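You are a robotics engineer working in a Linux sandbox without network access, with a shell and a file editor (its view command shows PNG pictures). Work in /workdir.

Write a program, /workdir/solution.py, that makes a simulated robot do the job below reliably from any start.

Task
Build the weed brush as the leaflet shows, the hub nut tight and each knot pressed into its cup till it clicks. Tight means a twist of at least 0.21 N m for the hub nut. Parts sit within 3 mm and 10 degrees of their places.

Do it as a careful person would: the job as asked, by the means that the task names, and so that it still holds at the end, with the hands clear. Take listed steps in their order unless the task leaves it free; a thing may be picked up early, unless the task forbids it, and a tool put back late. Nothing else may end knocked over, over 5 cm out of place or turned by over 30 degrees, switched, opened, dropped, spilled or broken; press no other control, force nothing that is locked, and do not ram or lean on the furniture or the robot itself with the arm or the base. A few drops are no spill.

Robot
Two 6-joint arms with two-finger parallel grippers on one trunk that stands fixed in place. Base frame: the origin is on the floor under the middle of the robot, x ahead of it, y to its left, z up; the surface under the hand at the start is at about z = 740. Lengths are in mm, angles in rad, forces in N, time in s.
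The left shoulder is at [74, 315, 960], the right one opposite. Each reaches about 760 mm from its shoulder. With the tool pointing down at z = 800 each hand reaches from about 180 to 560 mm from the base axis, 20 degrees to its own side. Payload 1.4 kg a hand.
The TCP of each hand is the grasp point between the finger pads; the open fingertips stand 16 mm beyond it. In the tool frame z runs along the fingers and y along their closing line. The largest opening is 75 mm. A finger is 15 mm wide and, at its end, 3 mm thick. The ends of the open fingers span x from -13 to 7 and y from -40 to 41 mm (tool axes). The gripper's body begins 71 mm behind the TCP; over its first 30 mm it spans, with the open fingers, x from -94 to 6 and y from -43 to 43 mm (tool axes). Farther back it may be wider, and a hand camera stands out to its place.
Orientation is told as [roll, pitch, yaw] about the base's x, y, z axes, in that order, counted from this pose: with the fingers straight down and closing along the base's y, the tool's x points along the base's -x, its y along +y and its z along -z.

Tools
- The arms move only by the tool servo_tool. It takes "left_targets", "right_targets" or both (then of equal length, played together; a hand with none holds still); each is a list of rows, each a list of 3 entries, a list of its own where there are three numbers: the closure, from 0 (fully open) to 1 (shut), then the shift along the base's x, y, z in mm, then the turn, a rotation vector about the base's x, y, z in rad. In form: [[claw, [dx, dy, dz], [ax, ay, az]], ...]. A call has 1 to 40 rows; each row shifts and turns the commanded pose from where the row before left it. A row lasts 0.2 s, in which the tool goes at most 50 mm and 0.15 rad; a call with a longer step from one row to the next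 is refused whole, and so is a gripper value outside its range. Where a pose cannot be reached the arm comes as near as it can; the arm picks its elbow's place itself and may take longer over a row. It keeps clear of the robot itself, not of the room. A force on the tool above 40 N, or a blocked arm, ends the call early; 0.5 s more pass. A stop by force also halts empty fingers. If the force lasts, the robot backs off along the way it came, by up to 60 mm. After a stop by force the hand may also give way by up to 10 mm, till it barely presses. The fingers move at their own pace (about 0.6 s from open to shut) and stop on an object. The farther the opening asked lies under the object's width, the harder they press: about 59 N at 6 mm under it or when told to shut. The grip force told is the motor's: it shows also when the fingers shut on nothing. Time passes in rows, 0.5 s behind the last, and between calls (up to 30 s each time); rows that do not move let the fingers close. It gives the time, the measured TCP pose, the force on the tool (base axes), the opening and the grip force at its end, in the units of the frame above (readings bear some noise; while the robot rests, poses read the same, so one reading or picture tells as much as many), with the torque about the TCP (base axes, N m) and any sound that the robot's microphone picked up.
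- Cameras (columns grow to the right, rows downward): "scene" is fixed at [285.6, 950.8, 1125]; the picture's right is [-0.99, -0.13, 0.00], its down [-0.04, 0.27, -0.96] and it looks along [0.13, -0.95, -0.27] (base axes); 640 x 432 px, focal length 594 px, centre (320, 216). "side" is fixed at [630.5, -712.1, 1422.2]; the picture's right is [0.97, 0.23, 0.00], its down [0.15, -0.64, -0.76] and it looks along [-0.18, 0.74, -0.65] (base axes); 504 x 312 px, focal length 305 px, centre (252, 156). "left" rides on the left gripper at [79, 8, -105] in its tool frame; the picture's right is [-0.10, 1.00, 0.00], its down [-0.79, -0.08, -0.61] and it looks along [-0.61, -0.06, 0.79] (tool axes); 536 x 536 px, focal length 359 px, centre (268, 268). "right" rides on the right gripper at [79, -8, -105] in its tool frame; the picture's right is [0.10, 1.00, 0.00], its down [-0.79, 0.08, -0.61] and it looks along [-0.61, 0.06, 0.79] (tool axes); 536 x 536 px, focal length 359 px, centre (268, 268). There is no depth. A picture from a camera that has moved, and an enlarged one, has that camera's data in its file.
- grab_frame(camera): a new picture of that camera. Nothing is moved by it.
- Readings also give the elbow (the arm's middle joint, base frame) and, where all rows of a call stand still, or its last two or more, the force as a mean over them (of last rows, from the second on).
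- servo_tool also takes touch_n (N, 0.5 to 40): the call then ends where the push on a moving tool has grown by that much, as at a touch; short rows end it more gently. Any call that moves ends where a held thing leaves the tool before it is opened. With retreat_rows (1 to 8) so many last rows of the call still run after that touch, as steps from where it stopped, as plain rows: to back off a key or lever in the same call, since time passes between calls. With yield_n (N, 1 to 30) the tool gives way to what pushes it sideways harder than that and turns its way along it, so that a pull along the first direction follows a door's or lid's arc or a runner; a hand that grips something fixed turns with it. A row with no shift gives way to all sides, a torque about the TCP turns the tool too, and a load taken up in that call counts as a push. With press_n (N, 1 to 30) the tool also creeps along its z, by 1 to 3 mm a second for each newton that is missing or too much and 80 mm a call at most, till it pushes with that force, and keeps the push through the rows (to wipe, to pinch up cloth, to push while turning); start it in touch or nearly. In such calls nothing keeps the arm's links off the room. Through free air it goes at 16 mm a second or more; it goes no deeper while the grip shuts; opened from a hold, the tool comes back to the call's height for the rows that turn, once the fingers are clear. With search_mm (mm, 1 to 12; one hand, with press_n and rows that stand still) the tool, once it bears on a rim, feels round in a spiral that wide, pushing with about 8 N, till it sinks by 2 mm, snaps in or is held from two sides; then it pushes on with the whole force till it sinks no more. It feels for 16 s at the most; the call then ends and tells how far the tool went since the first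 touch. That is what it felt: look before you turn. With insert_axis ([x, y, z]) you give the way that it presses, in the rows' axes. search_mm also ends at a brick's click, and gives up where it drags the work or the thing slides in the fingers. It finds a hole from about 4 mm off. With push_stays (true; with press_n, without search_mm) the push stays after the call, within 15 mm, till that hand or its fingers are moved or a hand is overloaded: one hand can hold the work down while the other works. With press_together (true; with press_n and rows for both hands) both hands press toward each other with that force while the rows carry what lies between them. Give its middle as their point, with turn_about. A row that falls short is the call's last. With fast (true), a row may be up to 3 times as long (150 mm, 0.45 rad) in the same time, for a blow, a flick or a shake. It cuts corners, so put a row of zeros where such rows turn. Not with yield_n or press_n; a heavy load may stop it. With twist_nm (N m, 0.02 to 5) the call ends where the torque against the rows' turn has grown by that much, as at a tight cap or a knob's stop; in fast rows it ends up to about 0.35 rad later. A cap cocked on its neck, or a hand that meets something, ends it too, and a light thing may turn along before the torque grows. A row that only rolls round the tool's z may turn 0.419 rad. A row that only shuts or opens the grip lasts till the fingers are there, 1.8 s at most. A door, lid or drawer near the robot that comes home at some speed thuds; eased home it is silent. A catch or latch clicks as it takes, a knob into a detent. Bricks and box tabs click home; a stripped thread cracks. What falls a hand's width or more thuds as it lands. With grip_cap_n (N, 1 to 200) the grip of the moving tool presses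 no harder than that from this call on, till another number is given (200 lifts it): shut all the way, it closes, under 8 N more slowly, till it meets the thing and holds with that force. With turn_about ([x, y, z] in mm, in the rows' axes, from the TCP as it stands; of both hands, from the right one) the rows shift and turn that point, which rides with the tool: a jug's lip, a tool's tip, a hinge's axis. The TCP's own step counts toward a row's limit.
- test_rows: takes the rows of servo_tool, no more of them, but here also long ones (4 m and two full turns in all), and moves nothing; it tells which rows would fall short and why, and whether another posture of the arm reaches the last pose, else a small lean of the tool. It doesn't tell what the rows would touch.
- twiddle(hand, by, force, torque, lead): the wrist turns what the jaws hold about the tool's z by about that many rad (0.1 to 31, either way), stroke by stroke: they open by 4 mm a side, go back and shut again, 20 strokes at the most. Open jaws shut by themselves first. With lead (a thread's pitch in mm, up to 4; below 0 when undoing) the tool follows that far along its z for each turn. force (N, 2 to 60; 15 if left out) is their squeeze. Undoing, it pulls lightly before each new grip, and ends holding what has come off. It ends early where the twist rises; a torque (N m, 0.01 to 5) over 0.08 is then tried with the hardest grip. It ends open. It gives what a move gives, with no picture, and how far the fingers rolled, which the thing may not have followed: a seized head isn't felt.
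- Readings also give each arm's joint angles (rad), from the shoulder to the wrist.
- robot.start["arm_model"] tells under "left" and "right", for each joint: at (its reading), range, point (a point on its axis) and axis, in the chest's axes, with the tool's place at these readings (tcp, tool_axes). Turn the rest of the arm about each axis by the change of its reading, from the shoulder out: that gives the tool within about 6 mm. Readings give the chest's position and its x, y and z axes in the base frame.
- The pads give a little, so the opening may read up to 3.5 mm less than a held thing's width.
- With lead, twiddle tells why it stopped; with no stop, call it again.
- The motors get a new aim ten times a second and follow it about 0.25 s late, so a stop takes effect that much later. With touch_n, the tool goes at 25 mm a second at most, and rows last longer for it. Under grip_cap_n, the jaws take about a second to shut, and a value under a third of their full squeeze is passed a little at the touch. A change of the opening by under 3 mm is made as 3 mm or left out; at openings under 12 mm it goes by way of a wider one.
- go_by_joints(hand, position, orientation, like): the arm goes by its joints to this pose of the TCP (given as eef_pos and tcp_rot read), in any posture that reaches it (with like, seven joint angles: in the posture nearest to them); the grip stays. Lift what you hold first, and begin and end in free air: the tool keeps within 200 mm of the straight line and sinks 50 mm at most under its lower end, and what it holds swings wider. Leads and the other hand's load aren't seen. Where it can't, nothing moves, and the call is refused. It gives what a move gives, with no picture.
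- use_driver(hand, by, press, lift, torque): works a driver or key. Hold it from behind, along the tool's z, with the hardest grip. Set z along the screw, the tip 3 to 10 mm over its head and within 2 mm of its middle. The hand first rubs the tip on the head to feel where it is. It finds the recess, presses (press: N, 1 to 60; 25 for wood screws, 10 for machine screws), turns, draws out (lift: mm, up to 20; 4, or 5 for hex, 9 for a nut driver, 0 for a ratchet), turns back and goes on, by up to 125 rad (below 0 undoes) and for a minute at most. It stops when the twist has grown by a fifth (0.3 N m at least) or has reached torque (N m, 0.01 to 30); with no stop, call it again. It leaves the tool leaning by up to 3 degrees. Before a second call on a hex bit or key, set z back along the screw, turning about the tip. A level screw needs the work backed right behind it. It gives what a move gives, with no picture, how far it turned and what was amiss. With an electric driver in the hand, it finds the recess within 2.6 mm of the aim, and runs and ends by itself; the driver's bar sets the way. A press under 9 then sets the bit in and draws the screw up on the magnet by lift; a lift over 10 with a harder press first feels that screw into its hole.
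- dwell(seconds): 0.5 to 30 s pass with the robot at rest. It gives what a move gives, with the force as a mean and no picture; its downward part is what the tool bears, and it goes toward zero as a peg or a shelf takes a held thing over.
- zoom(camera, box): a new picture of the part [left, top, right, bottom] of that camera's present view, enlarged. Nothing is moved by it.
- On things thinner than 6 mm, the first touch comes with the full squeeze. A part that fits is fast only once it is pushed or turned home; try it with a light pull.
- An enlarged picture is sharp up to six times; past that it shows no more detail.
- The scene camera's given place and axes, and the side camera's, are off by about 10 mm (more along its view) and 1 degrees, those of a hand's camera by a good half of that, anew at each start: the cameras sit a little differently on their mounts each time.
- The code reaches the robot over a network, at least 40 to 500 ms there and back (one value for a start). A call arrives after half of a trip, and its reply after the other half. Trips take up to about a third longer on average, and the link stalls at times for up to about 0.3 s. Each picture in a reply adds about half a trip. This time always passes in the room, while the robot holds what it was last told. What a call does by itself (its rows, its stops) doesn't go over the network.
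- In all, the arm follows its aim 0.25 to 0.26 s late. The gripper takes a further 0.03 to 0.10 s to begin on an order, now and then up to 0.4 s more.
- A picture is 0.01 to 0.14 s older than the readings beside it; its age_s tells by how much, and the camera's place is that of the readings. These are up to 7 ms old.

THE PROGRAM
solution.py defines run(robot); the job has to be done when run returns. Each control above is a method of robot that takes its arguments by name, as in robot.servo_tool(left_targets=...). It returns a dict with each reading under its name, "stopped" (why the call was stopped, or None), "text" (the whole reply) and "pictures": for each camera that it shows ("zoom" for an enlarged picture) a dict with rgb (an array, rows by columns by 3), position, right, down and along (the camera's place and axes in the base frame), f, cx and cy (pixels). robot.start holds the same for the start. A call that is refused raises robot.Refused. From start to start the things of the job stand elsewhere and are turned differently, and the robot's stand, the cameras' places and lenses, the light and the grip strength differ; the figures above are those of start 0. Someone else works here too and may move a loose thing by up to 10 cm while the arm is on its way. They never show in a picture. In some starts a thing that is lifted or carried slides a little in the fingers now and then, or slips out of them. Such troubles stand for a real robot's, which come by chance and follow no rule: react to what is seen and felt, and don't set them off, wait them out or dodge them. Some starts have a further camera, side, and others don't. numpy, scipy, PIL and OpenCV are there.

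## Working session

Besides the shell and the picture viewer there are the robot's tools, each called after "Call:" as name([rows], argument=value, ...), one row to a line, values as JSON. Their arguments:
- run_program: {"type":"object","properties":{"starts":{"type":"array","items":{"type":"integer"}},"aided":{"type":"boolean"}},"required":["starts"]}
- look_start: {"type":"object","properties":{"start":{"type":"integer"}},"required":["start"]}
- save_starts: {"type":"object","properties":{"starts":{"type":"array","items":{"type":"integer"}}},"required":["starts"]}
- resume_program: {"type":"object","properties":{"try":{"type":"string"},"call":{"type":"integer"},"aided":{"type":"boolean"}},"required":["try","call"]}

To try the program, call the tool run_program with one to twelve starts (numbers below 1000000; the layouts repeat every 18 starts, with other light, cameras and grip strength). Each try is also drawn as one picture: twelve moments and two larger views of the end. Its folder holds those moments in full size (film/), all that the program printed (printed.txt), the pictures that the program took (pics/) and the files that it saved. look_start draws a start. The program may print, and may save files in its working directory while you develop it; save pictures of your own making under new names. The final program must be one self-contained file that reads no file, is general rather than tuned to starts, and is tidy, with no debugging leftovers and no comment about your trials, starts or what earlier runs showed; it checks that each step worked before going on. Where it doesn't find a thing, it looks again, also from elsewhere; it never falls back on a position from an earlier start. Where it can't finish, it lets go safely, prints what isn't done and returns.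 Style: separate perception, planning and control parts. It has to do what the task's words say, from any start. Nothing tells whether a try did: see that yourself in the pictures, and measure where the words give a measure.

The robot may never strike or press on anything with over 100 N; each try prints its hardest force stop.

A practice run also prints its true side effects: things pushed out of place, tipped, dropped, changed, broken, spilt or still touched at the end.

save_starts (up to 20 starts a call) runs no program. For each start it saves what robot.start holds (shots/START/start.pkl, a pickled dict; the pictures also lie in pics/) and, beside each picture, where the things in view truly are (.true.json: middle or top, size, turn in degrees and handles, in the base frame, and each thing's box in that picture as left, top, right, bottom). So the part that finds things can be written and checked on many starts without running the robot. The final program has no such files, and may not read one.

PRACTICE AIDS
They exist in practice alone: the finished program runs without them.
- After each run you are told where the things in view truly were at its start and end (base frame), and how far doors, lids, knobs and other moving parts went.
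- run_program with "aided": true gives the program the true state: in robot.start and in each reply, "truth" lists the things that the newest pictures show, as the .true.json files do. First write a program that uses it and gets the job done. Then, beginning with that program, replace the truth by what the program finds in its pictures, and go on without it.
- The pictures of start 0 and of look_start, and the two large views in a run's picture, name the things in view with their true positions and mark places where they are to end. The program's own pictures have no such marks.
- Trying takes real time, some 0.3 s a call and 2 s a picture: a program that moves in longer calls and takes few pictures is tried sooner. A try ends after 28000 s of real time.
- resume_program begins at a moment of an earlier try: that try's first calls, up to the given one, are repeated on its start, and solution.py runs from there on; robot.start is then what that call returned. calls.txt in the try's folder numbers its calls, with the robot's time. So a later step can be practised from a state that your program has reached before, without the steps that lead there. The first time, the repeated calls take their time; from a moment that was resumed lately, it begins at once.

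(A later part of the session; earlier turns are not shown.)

View /workdir/tmp/a.png

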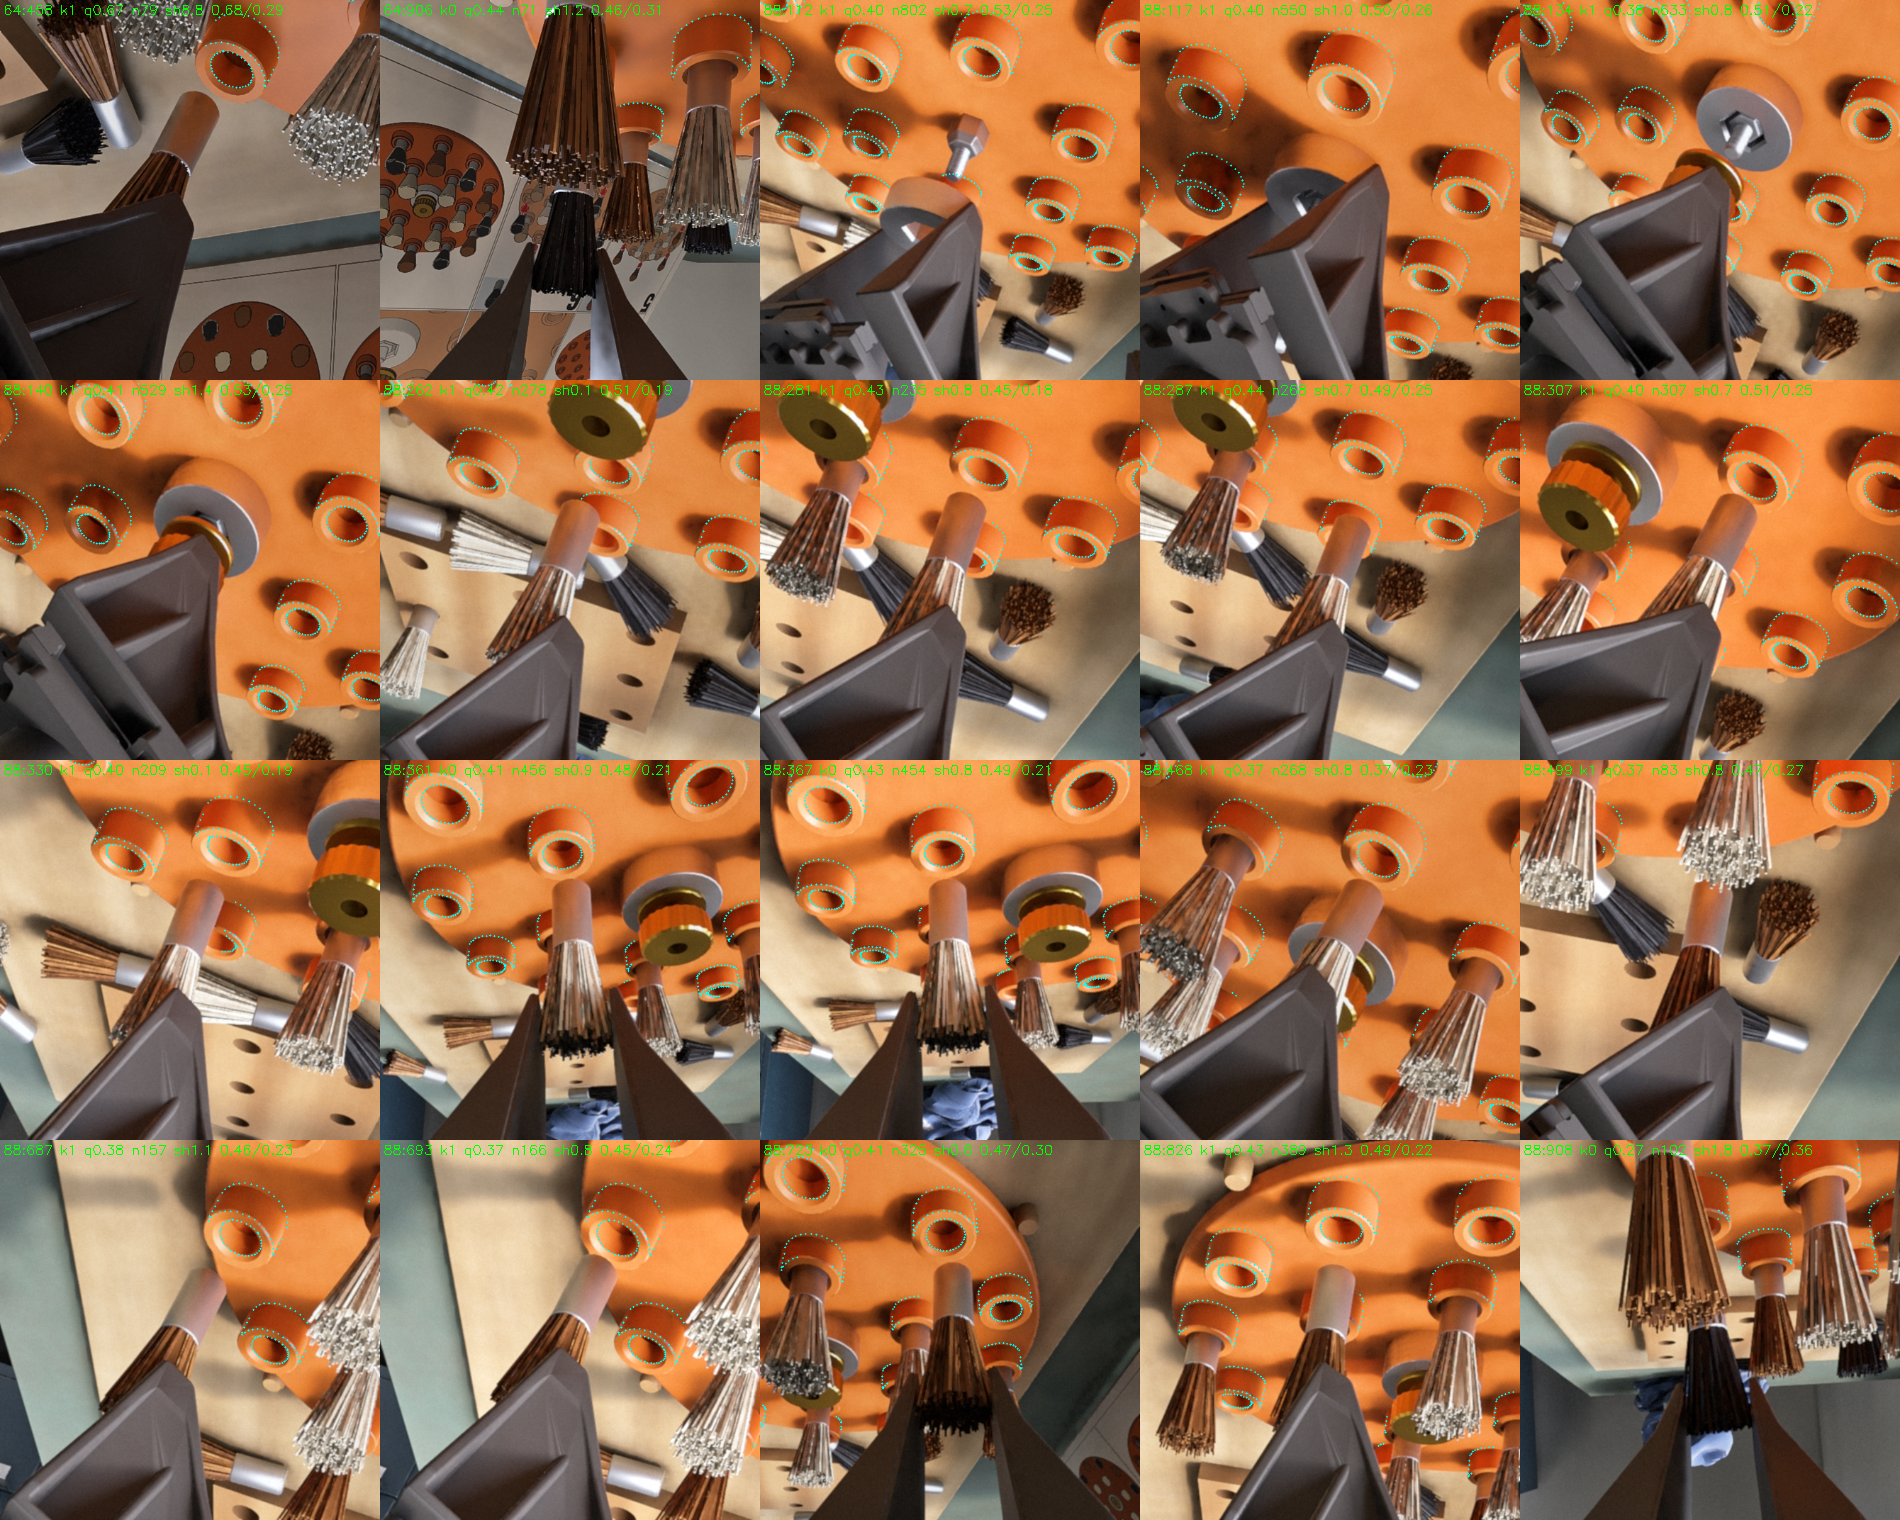

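```bash
cd /workdir; wc -l src/*.py; cat src/10_base.py src/15_bench.py
```

```text
   302 src/10_base.py
   140 src/15_bench.py
   384 src/20_view.py
   533 src/30_parts.py
    61 src/40_plan.py
   325 src/45_grips.py
   227 src/50_moves.py
   221 src/60_control.py
   161 src/70_scout.py
   368 src/80_job.py
  2722 total
"""Builds the weed brush: drive hub, hub nut, then six white, six brown and six black knots.

The file has five parts: geometry, perception, planning, control and the job itself.
Lengths are in mm and angles in rad. Poses are 4 x 4 matrices in the base frame.
"""
import copy
import functools
import itertools
from dataclasses import dataclass, replace

import cv2
import numpy as np
from scipy import ndimage
from scipy.optimize import least_squares, minimize
from scipy.spatial.distance import cdist
from scipy.spatial.transform import Rotation

# ======================================================================================
# Geometry: the parts' dimensions, poses and the arms' kinematics
# ======================================================================================

DEG = np.pi / 180
UP = np.array([0.0, 0.0, 1.0])
HANDS = ("left", "right")
SIDE = {"left": 1.0, "right": -1.0}

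BOARD_Z = 749.0
BOARD_THICKNESS = 9.0
CUP_TOP = 22.0           # over the board
CUP_HEIGHT = 13.0
CUP_DEPTH = 11.5
HUB_DEPTH = 12.5         # of the seated hub's foot under the cups' rims
HEXAGON_HEIGHT = 10.0    # over the seated hub's foot
THREAD_LENGTH = 8.0      # that the nut travels
THREAD_PITCH = 1.25
NUT_DEPTH = 7.5          # that the nut slides down the spindle before it meets the thread
CUP_RADIUS = 12.6
DISC_RADIUS = 118.0
SPINDLE_TOP = 40.0       # over the board
_angles = np.r_[np.arange(6) * 60 + 30, np.arange(12) * 30] * DEG
_radii = np.r_[[56.0] * 6, [101.0] * 12]
CUPS = np.c_[_radii * np.cos(_angles), _radii * np.sin(_angles), np.zeros(18)]
CUP_COLOURS = ["white"] * 6 + ["brown", "black"] * 6

# The board's frame has its origin over the spindle, level with the cups' rims; x points to the leaflet.
RACK_THICKNESS = 12.0
RACKS = np.array([[-35.4, side * 251.0, RACK_THICKNESS - CUP_TOP] for side in (1, -1)])
RACK_HALF = np.array([78.0, 74.0])
HOLES = np.array([rack + [x, y, 0] for rack in RACKS for x in (-60, 0, 60) for y in (-56, 0, 56)])
MARKS = np.r_[CUPS, HOLES]
BOARD_LOW, BOARD_HIGH = np.array([-180.0, -425.0]), np.array([128.0, 425.0])

PEG = np.array([88.0, 88.0])

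# Outlines of the parts, which are all round: (height over the foot, radius).
OUTLINES = {"knot": np.array([[0, 7], [24, 7], [61, 12.5]]),
            "hub": np.array([[0, 22], [15, 22.0]]),
            "nut": np.array([[0, 15], [21, 15.0]])}
COLOURS = ("white", "brown", "black")
COUNTS = {"hub": 1, "nut": 1, "knot": len(CUPS)}

FULL_OPENING = 75.0
FINGER_TIP = 16.0        # beyond the TCP
BACKLASH = 0.1 * DEG


def unit(v):
    v = np.asarray(v, float)
    return v / np.maximum(np.linalg.norm(v, axis=-1, keepdims=True), 1e-9)


def turn(vector):
    """Rotation matrix of a rotation vector."""
    return Rotation.from_rotvec(vector).as_matrix()


def turn_vector(matrix):
    return Rotation.from_matrix(matrix).as_rotvec()


def turn_between(first, second):
    """The angles between poses' orientations."""
    return np.arccos(np.clip(((first[..., :3, :3] * second[..., :3, :3]).sum((-1, -2)) - 1) / 2, -1, 1))


def about(axis, angle):
    """Rotation matrices about the x, y or z axis (0, 1, 2) for an array of angles."""
    angle = np.asarray(angle, float)
    i, j = (axis + 1) % 3, (axis + 2) % 3
    matrix = np.zeros(angle.shape + (3, 3))
    matrix[..., axis, axis] = 1
    matrix[..., i, i] = matrix[..., j, j] = np.cos(angle)
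    matrix[..., j, i] = np.sin(angle)
    matrix[..., i, j] = -np.sin(angle)
    return matrix


def pose(rotation, position):
    rotation, position = np.asarray(rotation, float), np.asarray(position, float)
    shape = np.broadcast_shapes(rotation.shape[:-2], position.shape[:-1])
    matrix = np.zeros(shape + (4, 4))
    matrix[..., :3, :3], matrix[..., :3, 3], matrix[..., 3, 3] = rotation, position, 1
    return matrix


def inverse(matrix):
    return np.linalg.inv(matrix)


def carry(matrix, points):
    """Points given in a frame, expressed in that frame's parent."""
    return np.asarray(points, float) @ matrix[:3, :3].T + matrix[:3, 3]


def shifted(matrix, shift):
    matrix = matrix.copy()
    matrix[..., :3, 3] += shift
    return matrix


def nudged(matrix, step, pivot):
    """A pose turned by step[:3] about a pivot and shifted by step[3:]."""
    rotation = turn(step[:3])
    return pose(rotation, pivot - rotation @ pivot + step[3:]) @ matrix


def across(axis):
    """Two unit vectors square to an axis and to each other."""
    first = unit(np.cross(axis, UP if abs(axis[2]) < 0.9 else [1.0, 0.0, 0.0]))
    return first, np.cross(axis, first)


def wrap(angle, period=2 * np.pi):
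    return (angle + period / 2) % period - period / 2


def leaning(heading, lean=0.0, roll=0.0, tip=0.0):
    """Tool orientation: fingers down, leant toward a heading, tipped sideways and rolled."""
    return about(2, heading) @ about(1, np.pi - np.asarray(lean)) @ about(0, tip) @ about(2, roll)


def corner_distance(*gaps):
    """Signed distance to a solid, from the signed gaps to its faces along square directions."""
    return np.sqrt(sum(np.maximum(gap, 0) ** 2 for gap in gaps)) + np.minimum(functools.reduce(np.maximum, gaps), 0)


def trunk_distance(points):
    """Signed distance from the robot's cross bar and from the arms' stands on it."""
    x, y, z = np.moveaxis(points, -1, 0)
    return np.minimum(corner_distance(x - 165, abs(y) - 430, abs(z - 831) - 35),
                      corner_distance(np.hypot(x - 60, abs(y) - 300) - 64, z - 1011))


def placed(tools, balls):
    """Balls (x, y, z, radius) given in the tool frame, at tool poses."""
    centres = balls[:, :3] @ np.swapaxes(tools[..., :3, :3], -1, -2) + tools[..., None, :3, 3]
    return np.concatenate([centres, np.broadcast_to(balls[:, 3:], centres.shape[:-1] + (1,))], -1)


# The corners of a hand, with the margin by which the robot keeps them off its trunk.
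GUARD_BALLS = np.array([[x, side * y, z, radius] for side in (1, -1) for x, y, z, radius in (
    (-3, 37, 0, 14), (-8, 47, -55, 21), (-79, 46, -62, 21), (-74, 7, -131, 16), (85, 8, -125, 15), (-44, 0, -166, 38))])


class Linkage:
    """Closed-form kinematics of an arm.

    The angles are: heading, shoulder, elbow, wrist pitch, wrist tip and roll.
    """

    def __init__(self, model, chest):
        point = np.array(model["point"]) + chest
        axis, at = np.array(model["axis"]), model["at"]
        self.base = np.array([point[0, 0], point[0, 1], point[1, 2]])
        self.shoulder = np.linalg.norm((point[1] - point[0])[:2])
        self.upper = np.linalg.norm(point[3] - point[1])
        forearm = point[4] - point[3]
        self.fore = np.linalg.norm(forearm)
        self.bend = at[1] + at[3] - np.arccos(forearm[2] / self.fore)
        to_axis = point[5] - point[4]
        link = to_axis - unit(axis[5]) * (to_axis @ unit(axis[5]))
        self.wrist = np.linalg.norm(link)
        self.hand = np.array(model["tool_axes"]) @ (model["tcp"] + chest - point[4] - link)
        ranges = np.array(model["range"])[[0, 1, 3, 4, 5, 6]]
        ranges[0] = np.sort(ranges[0] * axis[0, 2])
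        ranges[2, 0] = self.bend
        ranges[4] -= ranges[4].mean()
        self.low, self.high = ranges.T

    def _plane(self, q):
        """Elbow, wrist and flange as (out, up) in the arm's plane."""
        slopes = [q[..., 1], q[..., 1] + q[..., 2] - self.bend, q[..., 1:4].sum(-1)]
        steps = [length * np.stack([np.sin(slope), np.cos(slope)], -1)
                 for length, slope in zip((self.upper, self.fore, self.wrist), slopes)]
        return np.cumsum(steps, axis=0) + [self.shoulder, 0]

    def joints_at(self, q):
        """Places of the elbow, the wrist and the flange."""
        plane = self._plane(q)
        out = plane[..., 0]
        return self.base + np.stack([out * np.cos(q[..., 0]), out * np.sin(q[..., 0]), plane[..., 1]], -1)

    def forward(self, q):
        rotation = about(2, q[..., 0]) @ about(1, q[..., 1:4].sum(-1)) @ about(0, q[..., 4]) @ about(2, q[..., 5])
        return pose(rotation, self.joints_at(q)[2] + rotation @ self.hand)

    def solve(self, tool):
        """Angles for tool poses; a pose out of reach gets an elbow angle under its range."""
        rotation = tool[..., :3, :3]
        flange = tool[..., :3, 3] - rotation @ self.hand - self.base
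        heading = np.arctan2(flange[..., 1], flange[..., 0])
        local = about(2, -heading) @ rotation
        slope = np.arctan2(local[..., 0, 2], local[..., 2, 2]) % (2 * np.pi)
        out = np.hypot(flange[..., 0], flange[..., 1]) - self.shoulder - self.wrist * np.sin(slope)
        up = flange[..., 2] - self.wrist * np.cos(slope)
        cosine = (out ** 2 + up ** 2 - self.upper ** 2 - self.fore ** 2) / (2 * self.upper * self.fore)
        knee = np.arccos(np.clip(cosine, -1, 1))
        shoulder = np.arctan2(out, up) - np.arctan2(self.fore * np.sin(knee), self.upper + self.fore * np.cos(knee))
        elbow = knee + self.bend
        return np.stack([heading, shoulder, elbow - np.maximum(cosine - 1, 0), slope - shoulder - elbow,
                         -np.arcsin(np.clip(local[..., 1, 2], -1, 1)),
                         np.arctan2(local[..., 1, 0], local[..., 1, 1])], -1)

    def slack(self, q):
        """Distance of the tightest joint from its end; a nearly straight elbow and the trunk count as ends."""
        spare = np.array([0, 0, 0.3, 0, 0.3, 0])
        guard = placed(self.forward(q), GUARD_BALLS)
        return np.minimum(np.minimum(q - self.low - spare, self.high - q - spare).min(-1),
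                          (trunk_distance(guard[..., :3]) - guard[..., 3]).min(-1) / 150)

    def loads(self, q):
        """Gravity's lever on each joint, in arm lengths, about its usual value."""
        elbow, wrist, flange = self._plane(q)[..., 0]
        slope = q[..., 1:4].sum(-1)
        mass = about(1, slope) @ about(0, q[..., 4]) @ about(2, q[..., 5]) @ (self.hand * [1, 1, 0.5])
        hand = flange + mass[..., 0]
        zero = np.zeros_like(hand)
        return np.stack([zero, (elbow + wrist + hand) / 1000 - 1, (wrist + hand - 2 * elbow) / 500 - 1,
                         (hand - wrist) / 150, -np.cos(slope) * mass[..., 1] / 80, zero], -1)


class ArmModel:
    """An arm's true pose from its readings: the trunk's tilt, joint offsets, sag and the camera's mount."""

    def __init__(self, hand, start):
        self.hand = hand
        self.linkage = Linkage(start["arm_model"][hand], np.array(start["chest position"]))
        self.told_mount = inverse(told_tool(start, hand)) @ told_camera(start["pictures"][hand])
        self.mount = self.told_mount.copy()
        self.stand = np.eye(4)
        self.offset, self.sag, self.shift = np.zeros(6), np.zeros(6), np.zeros(3)
        self.heading, self.backlash = self.linkage.solve(told_tool(start, hand))[0], 0.0

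    def note(self, told):
        """Keeps track of the backlash of the upright joint, which gravity does not take up."""
        heading = self.linkage.solve(told)[0]
        self.heading, self.backlash = heading, np.clip(self.backlash + heading - self.heading, -BACKLASH, BACKLASH)

    def angles_at(self, told):
        """The joints' readings at a told tool pose, less the backlash."""
        return self.linkage.solve(told) - self.backlash * np.eye(6)[0]

    def true_tool(self, told):
        linkage = self.linkage
        drift = 100 * (linkage.solve(shifted(linkage.forward(told), self.shift / 100)) - told)
        return self.stand @ linkage.forward(told + drift + self.offset + self.sag * linkage.loads(told))

    def rough_angles(self, tool):
        true = self.linkage.solve(shifted(inverse(self.stand) @ tool, -self.shift)) - self.offset
        return true - self.sag * self.linkage.loads(true)

    def angles_for(self, tool):
        """The readings at which the tool truly has this pose."""
        aim = tool
        for _ in range(3):
            miss = (tool - self.true_tool(self.rough_angles(aim)))[..., :3, 3]
            aim = shifted(aim, np.clip(miss, -3, 3))
        return self.rough_angles(aim)

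    def slack(self, tool):
        return self.linkage.slack(self.rough_angles(tool))

    def heading_to(self, point):
        return np.arctan2(point[1] - self.linkage.base[1], point[0] - self.linkage.base[0])


def told_tool(reply, hand):
    rotation = Rotation.from_euler("xyz", reply[hand + "_tcp_rot"]).as_matrix()
    return pose(rotation @ np.diag([-1.0, 1.0, -1.0]), reply[hand + "_eef_pos"])


def told_camera(picture):
    u, _, v = np.linalg.svd(np.array([picture["right"], picture["down"], picture["along"]]).T)
    return pose(u @ v, picture["position"])


def poses_between(first, second, count):
    """Poses along the straight line and the shortest turn from one pose to another."""
    share = np.linspace(0, 1, count)[:, None]
    rotation = turn(share * turn_vector(second[:3, :3] @ first[:3, :3].T)) @ first[:3, :3]
    return pose(rotation, first[:3, 3] + share * (second[:3, 3] - first[:3, 3]))



# ---- the parts and the bench as solids -----------------------------------------------

def round_distance(shape, foot, axis, points):
    """Signed distance of points from a round part."""
    heights, radii = OUTLINES[shape].T
    offset = points - foot
    height = offset @ axis
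    radius = np.sqrt(np.maximum((offset ** 2).sum(-1) - height ** 2, 0))
    return corner_distance(radius - np.interp(height, heights, radii), abs(height - heights[-1] / 2) - heights[-1] / 2)


@dataclass(eq=False)
class Part:
    """A part where it was last seen. Its axis runs from its foot (a knot's ferrule) to its head."""
    shape: str
    foot: np.ndarray
    axis: np.ndarray
    colour: str = ""
    corner: np.ndarray = None    # the hub: direction of a corner of its hexagon
    fitted: bool = False
    clearness: float = 0.0       # with which it last showed
    failures: int = 0
    tried: tuple = ()            # tool poses from which the fingers did not get it
    tones: tuple = ()            # a knot: its colour against the wood's, in each picture

    @property
    def name(self):
        return f"{self.colour} {self.shape}".strip()

    @property
    def length(self):
        return OUTLINES[self.shape][-1, 0]

    @property
    def middle(self):
        return self.at(self.length / 2)

    def at(self, height):
        return self.foot + np.multiply.outer(height, self.axis)

    def distance(self, points):
        return round_distance(self.shape, self.foot, self.axis, points)

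    def surface(self, step=8.0, around=10):
        """Points on the part's side."""
        heights = np.linspace(0, self.length, int(np.ceil(self.length / step)) + 1)
        angles = np.arange(around) * 2 * np.pi / around
        ring = np.c_[np.cos(angles), np.sin(angles)] @ np.array(across(self.axis))
        radii = np.interp(heights, *OUTLINES[self.shape].T)
        return (self.at(heights)[:, None] + radii[:, None, None] * ring).reshape(-1, 3)

    def moved(self, motion):
        """A copy that a rigid motion has carried along."""
        corner = None if self.corner is None else motion[:3, :3] @ self.corner
        return replace(self, foot=carry(motion, self.foot), axis=motion[:3, :3] @ self.axis, corner=corner)


class Bench:
    """The board and the disc as they stand, and the parts that are not in a hand."""

    def __init__(self, board):
        self.board, self.disc = board, board.copy()
        self.parts = []

    @property
    def marks(self):
        return np.r_[carry(self.disc, CUPS), carry(self.board, HOLES)]

    def listed(self, shape):
        return [part for part in self.parts if part.shape == shape]

    def free_cups(self, colour):
        feet = [knot.foot for knot in self.listed("knot") if knot.fitted]
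        return [cup for cup, place in enumerate(carry(self.disc, CUPS))
                if CUP_COLOURS[cup] == colour and all(np.linalg.norm(foot - place) > 25 for foot in feet)]

    def move_disc(self, motion):
        """Notes a motion of the disc, and with it of the parts that are fitted."""
        self.disc = motion @ self.disc
        self.parts = [part.moved(motion) if part.fitted else part for part in self.parts]

    def on_board(self, points):
        """Points in the board's axes: x, y and the height over the board."""
        local = carry(inverse(self.board), points)
        return local[..., 0], local[..., 1], local[..., 2] + CUP_TOP

    def ground(self, points):
        """Signed distance from the table and the board."""
        x, y, z = self.on_board(points)
        middle, half = (BOARD_HIGH + BOARD_LOW) / 2, (BOARD_HIGH - BOARD_LOW) / 2
        return np.minimum(z + BOARD_THICKNESS, corner_distance(abs(x - middle[0]) - half[0], abs(y) - half[1], z))

    def fixture(self, points):
        """Signed distance from the racks, the pegs and the disc with its cups and spindle."""
        x, y, z = self.on_board(points)
        rack = corner_distance(abs(x - RACKS[0, 0]) - RACK_HALF[0], abs(abs(y) - RACKS[0, 1]) - RACK_HALF[1],
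                               z - RACK_THICKNESS)
        peg = corner_distance(np.hypot(abs(x) - PEG[0], abs(y) - PEG[1]) - 4, z - 11)
        local = carry(inverse(self.disc), points)
        radius, angle = np.hypot(local[..., 0], local[..., 1]), np.arctan2(local[..., 1], local[..., 0])
        inner = radius < 78.5
        ring = np.where(inner, 56.0, 101.0)
        apart = np.where(inner, wrap(angle - np.pi / 6, np.pi / 3), wrap(angle, np.pi / 6))
        to_cup = np.sqrt(np.maximum(radius ** 2 + ring ** 2 - 2 * radius * ring * np.cos(apart), 0))
        return functools.reduce(np.minimum, [
            rack, peg, corner_distance(radius - DISC_RADIUS, z - CUP_TOP + CUP_HEIGHT),
            corner_distance(to_cup - CUP_RADIUS, z - CUP_TOP), corner_distance(radius - 9, z - SPINDLE_TOP)])

    def surroundings(self, points):
        """Distance from the leaflet, from whatever lies beyond the board's ends, and from the robot's trunk."""
        x, y, z = self.on_board(points)
        leaflet = corner_distance((145 + 0.45 * z - x) / 1.1, abs(y) - 260, z - 260)
        beyond = corner_distance(455 + 0.15 * z - abs(y), z - 130)
        return functools.reduce(np.minimum, [leaflet, beyond, trunk_distance(points)])

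    def support(self, points):
        """Signed distance from all that a part can rest on."""
        return np.minimum(self.ground(points), self.fixture(points))

    def level(self, points):
        """Height of the flat surface under points: the table, the board, a rack or the disc."""
        x, y, z = self.on_board(points)
        board = (x > BOARD_LOW[0]) & (x < BOARD_HIGH[0]) & (abs(y) < BOARD_HIGH[1])
        rack = (abs(x - RACKS[0, 0]) < RACK_HALF[0]) & (abs(abs(y) - RACKS[0, 1]) < RACK_HALF[1])
        return BOARD_Z + np.select([np.hypot(x, y) < DISC_RADIUS, rack, board],
                                   [CUP_TOP - CUP_HEIGHT + 1, RACK_THICKNESS, 0], -BOARD_THICKNESS)

    def others(self, points, parts=None, reach=25.0):
        """Signed distance from some or all of the parts, up to a reach."""
        flat = points.reshape(-1, 3)
        distance = np.full(len(flat), reach)
        low, high = flat.min(0), flat.max(0)
        for part in self.parts if parts is None else parts:
            middle, radius = part.middle, part.length / 2 + 22 + reach
            if (middle + radius > low).all() and (middle - radius < high).all():
                near = np.flatnonzero(((flat - middle) ** 2).sum(1) < radius ** 2)
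                distance[near] = np.minimum(distance[near], part.distance(flat[near]))
        return distance.reshape(points.shape[:-1])
```

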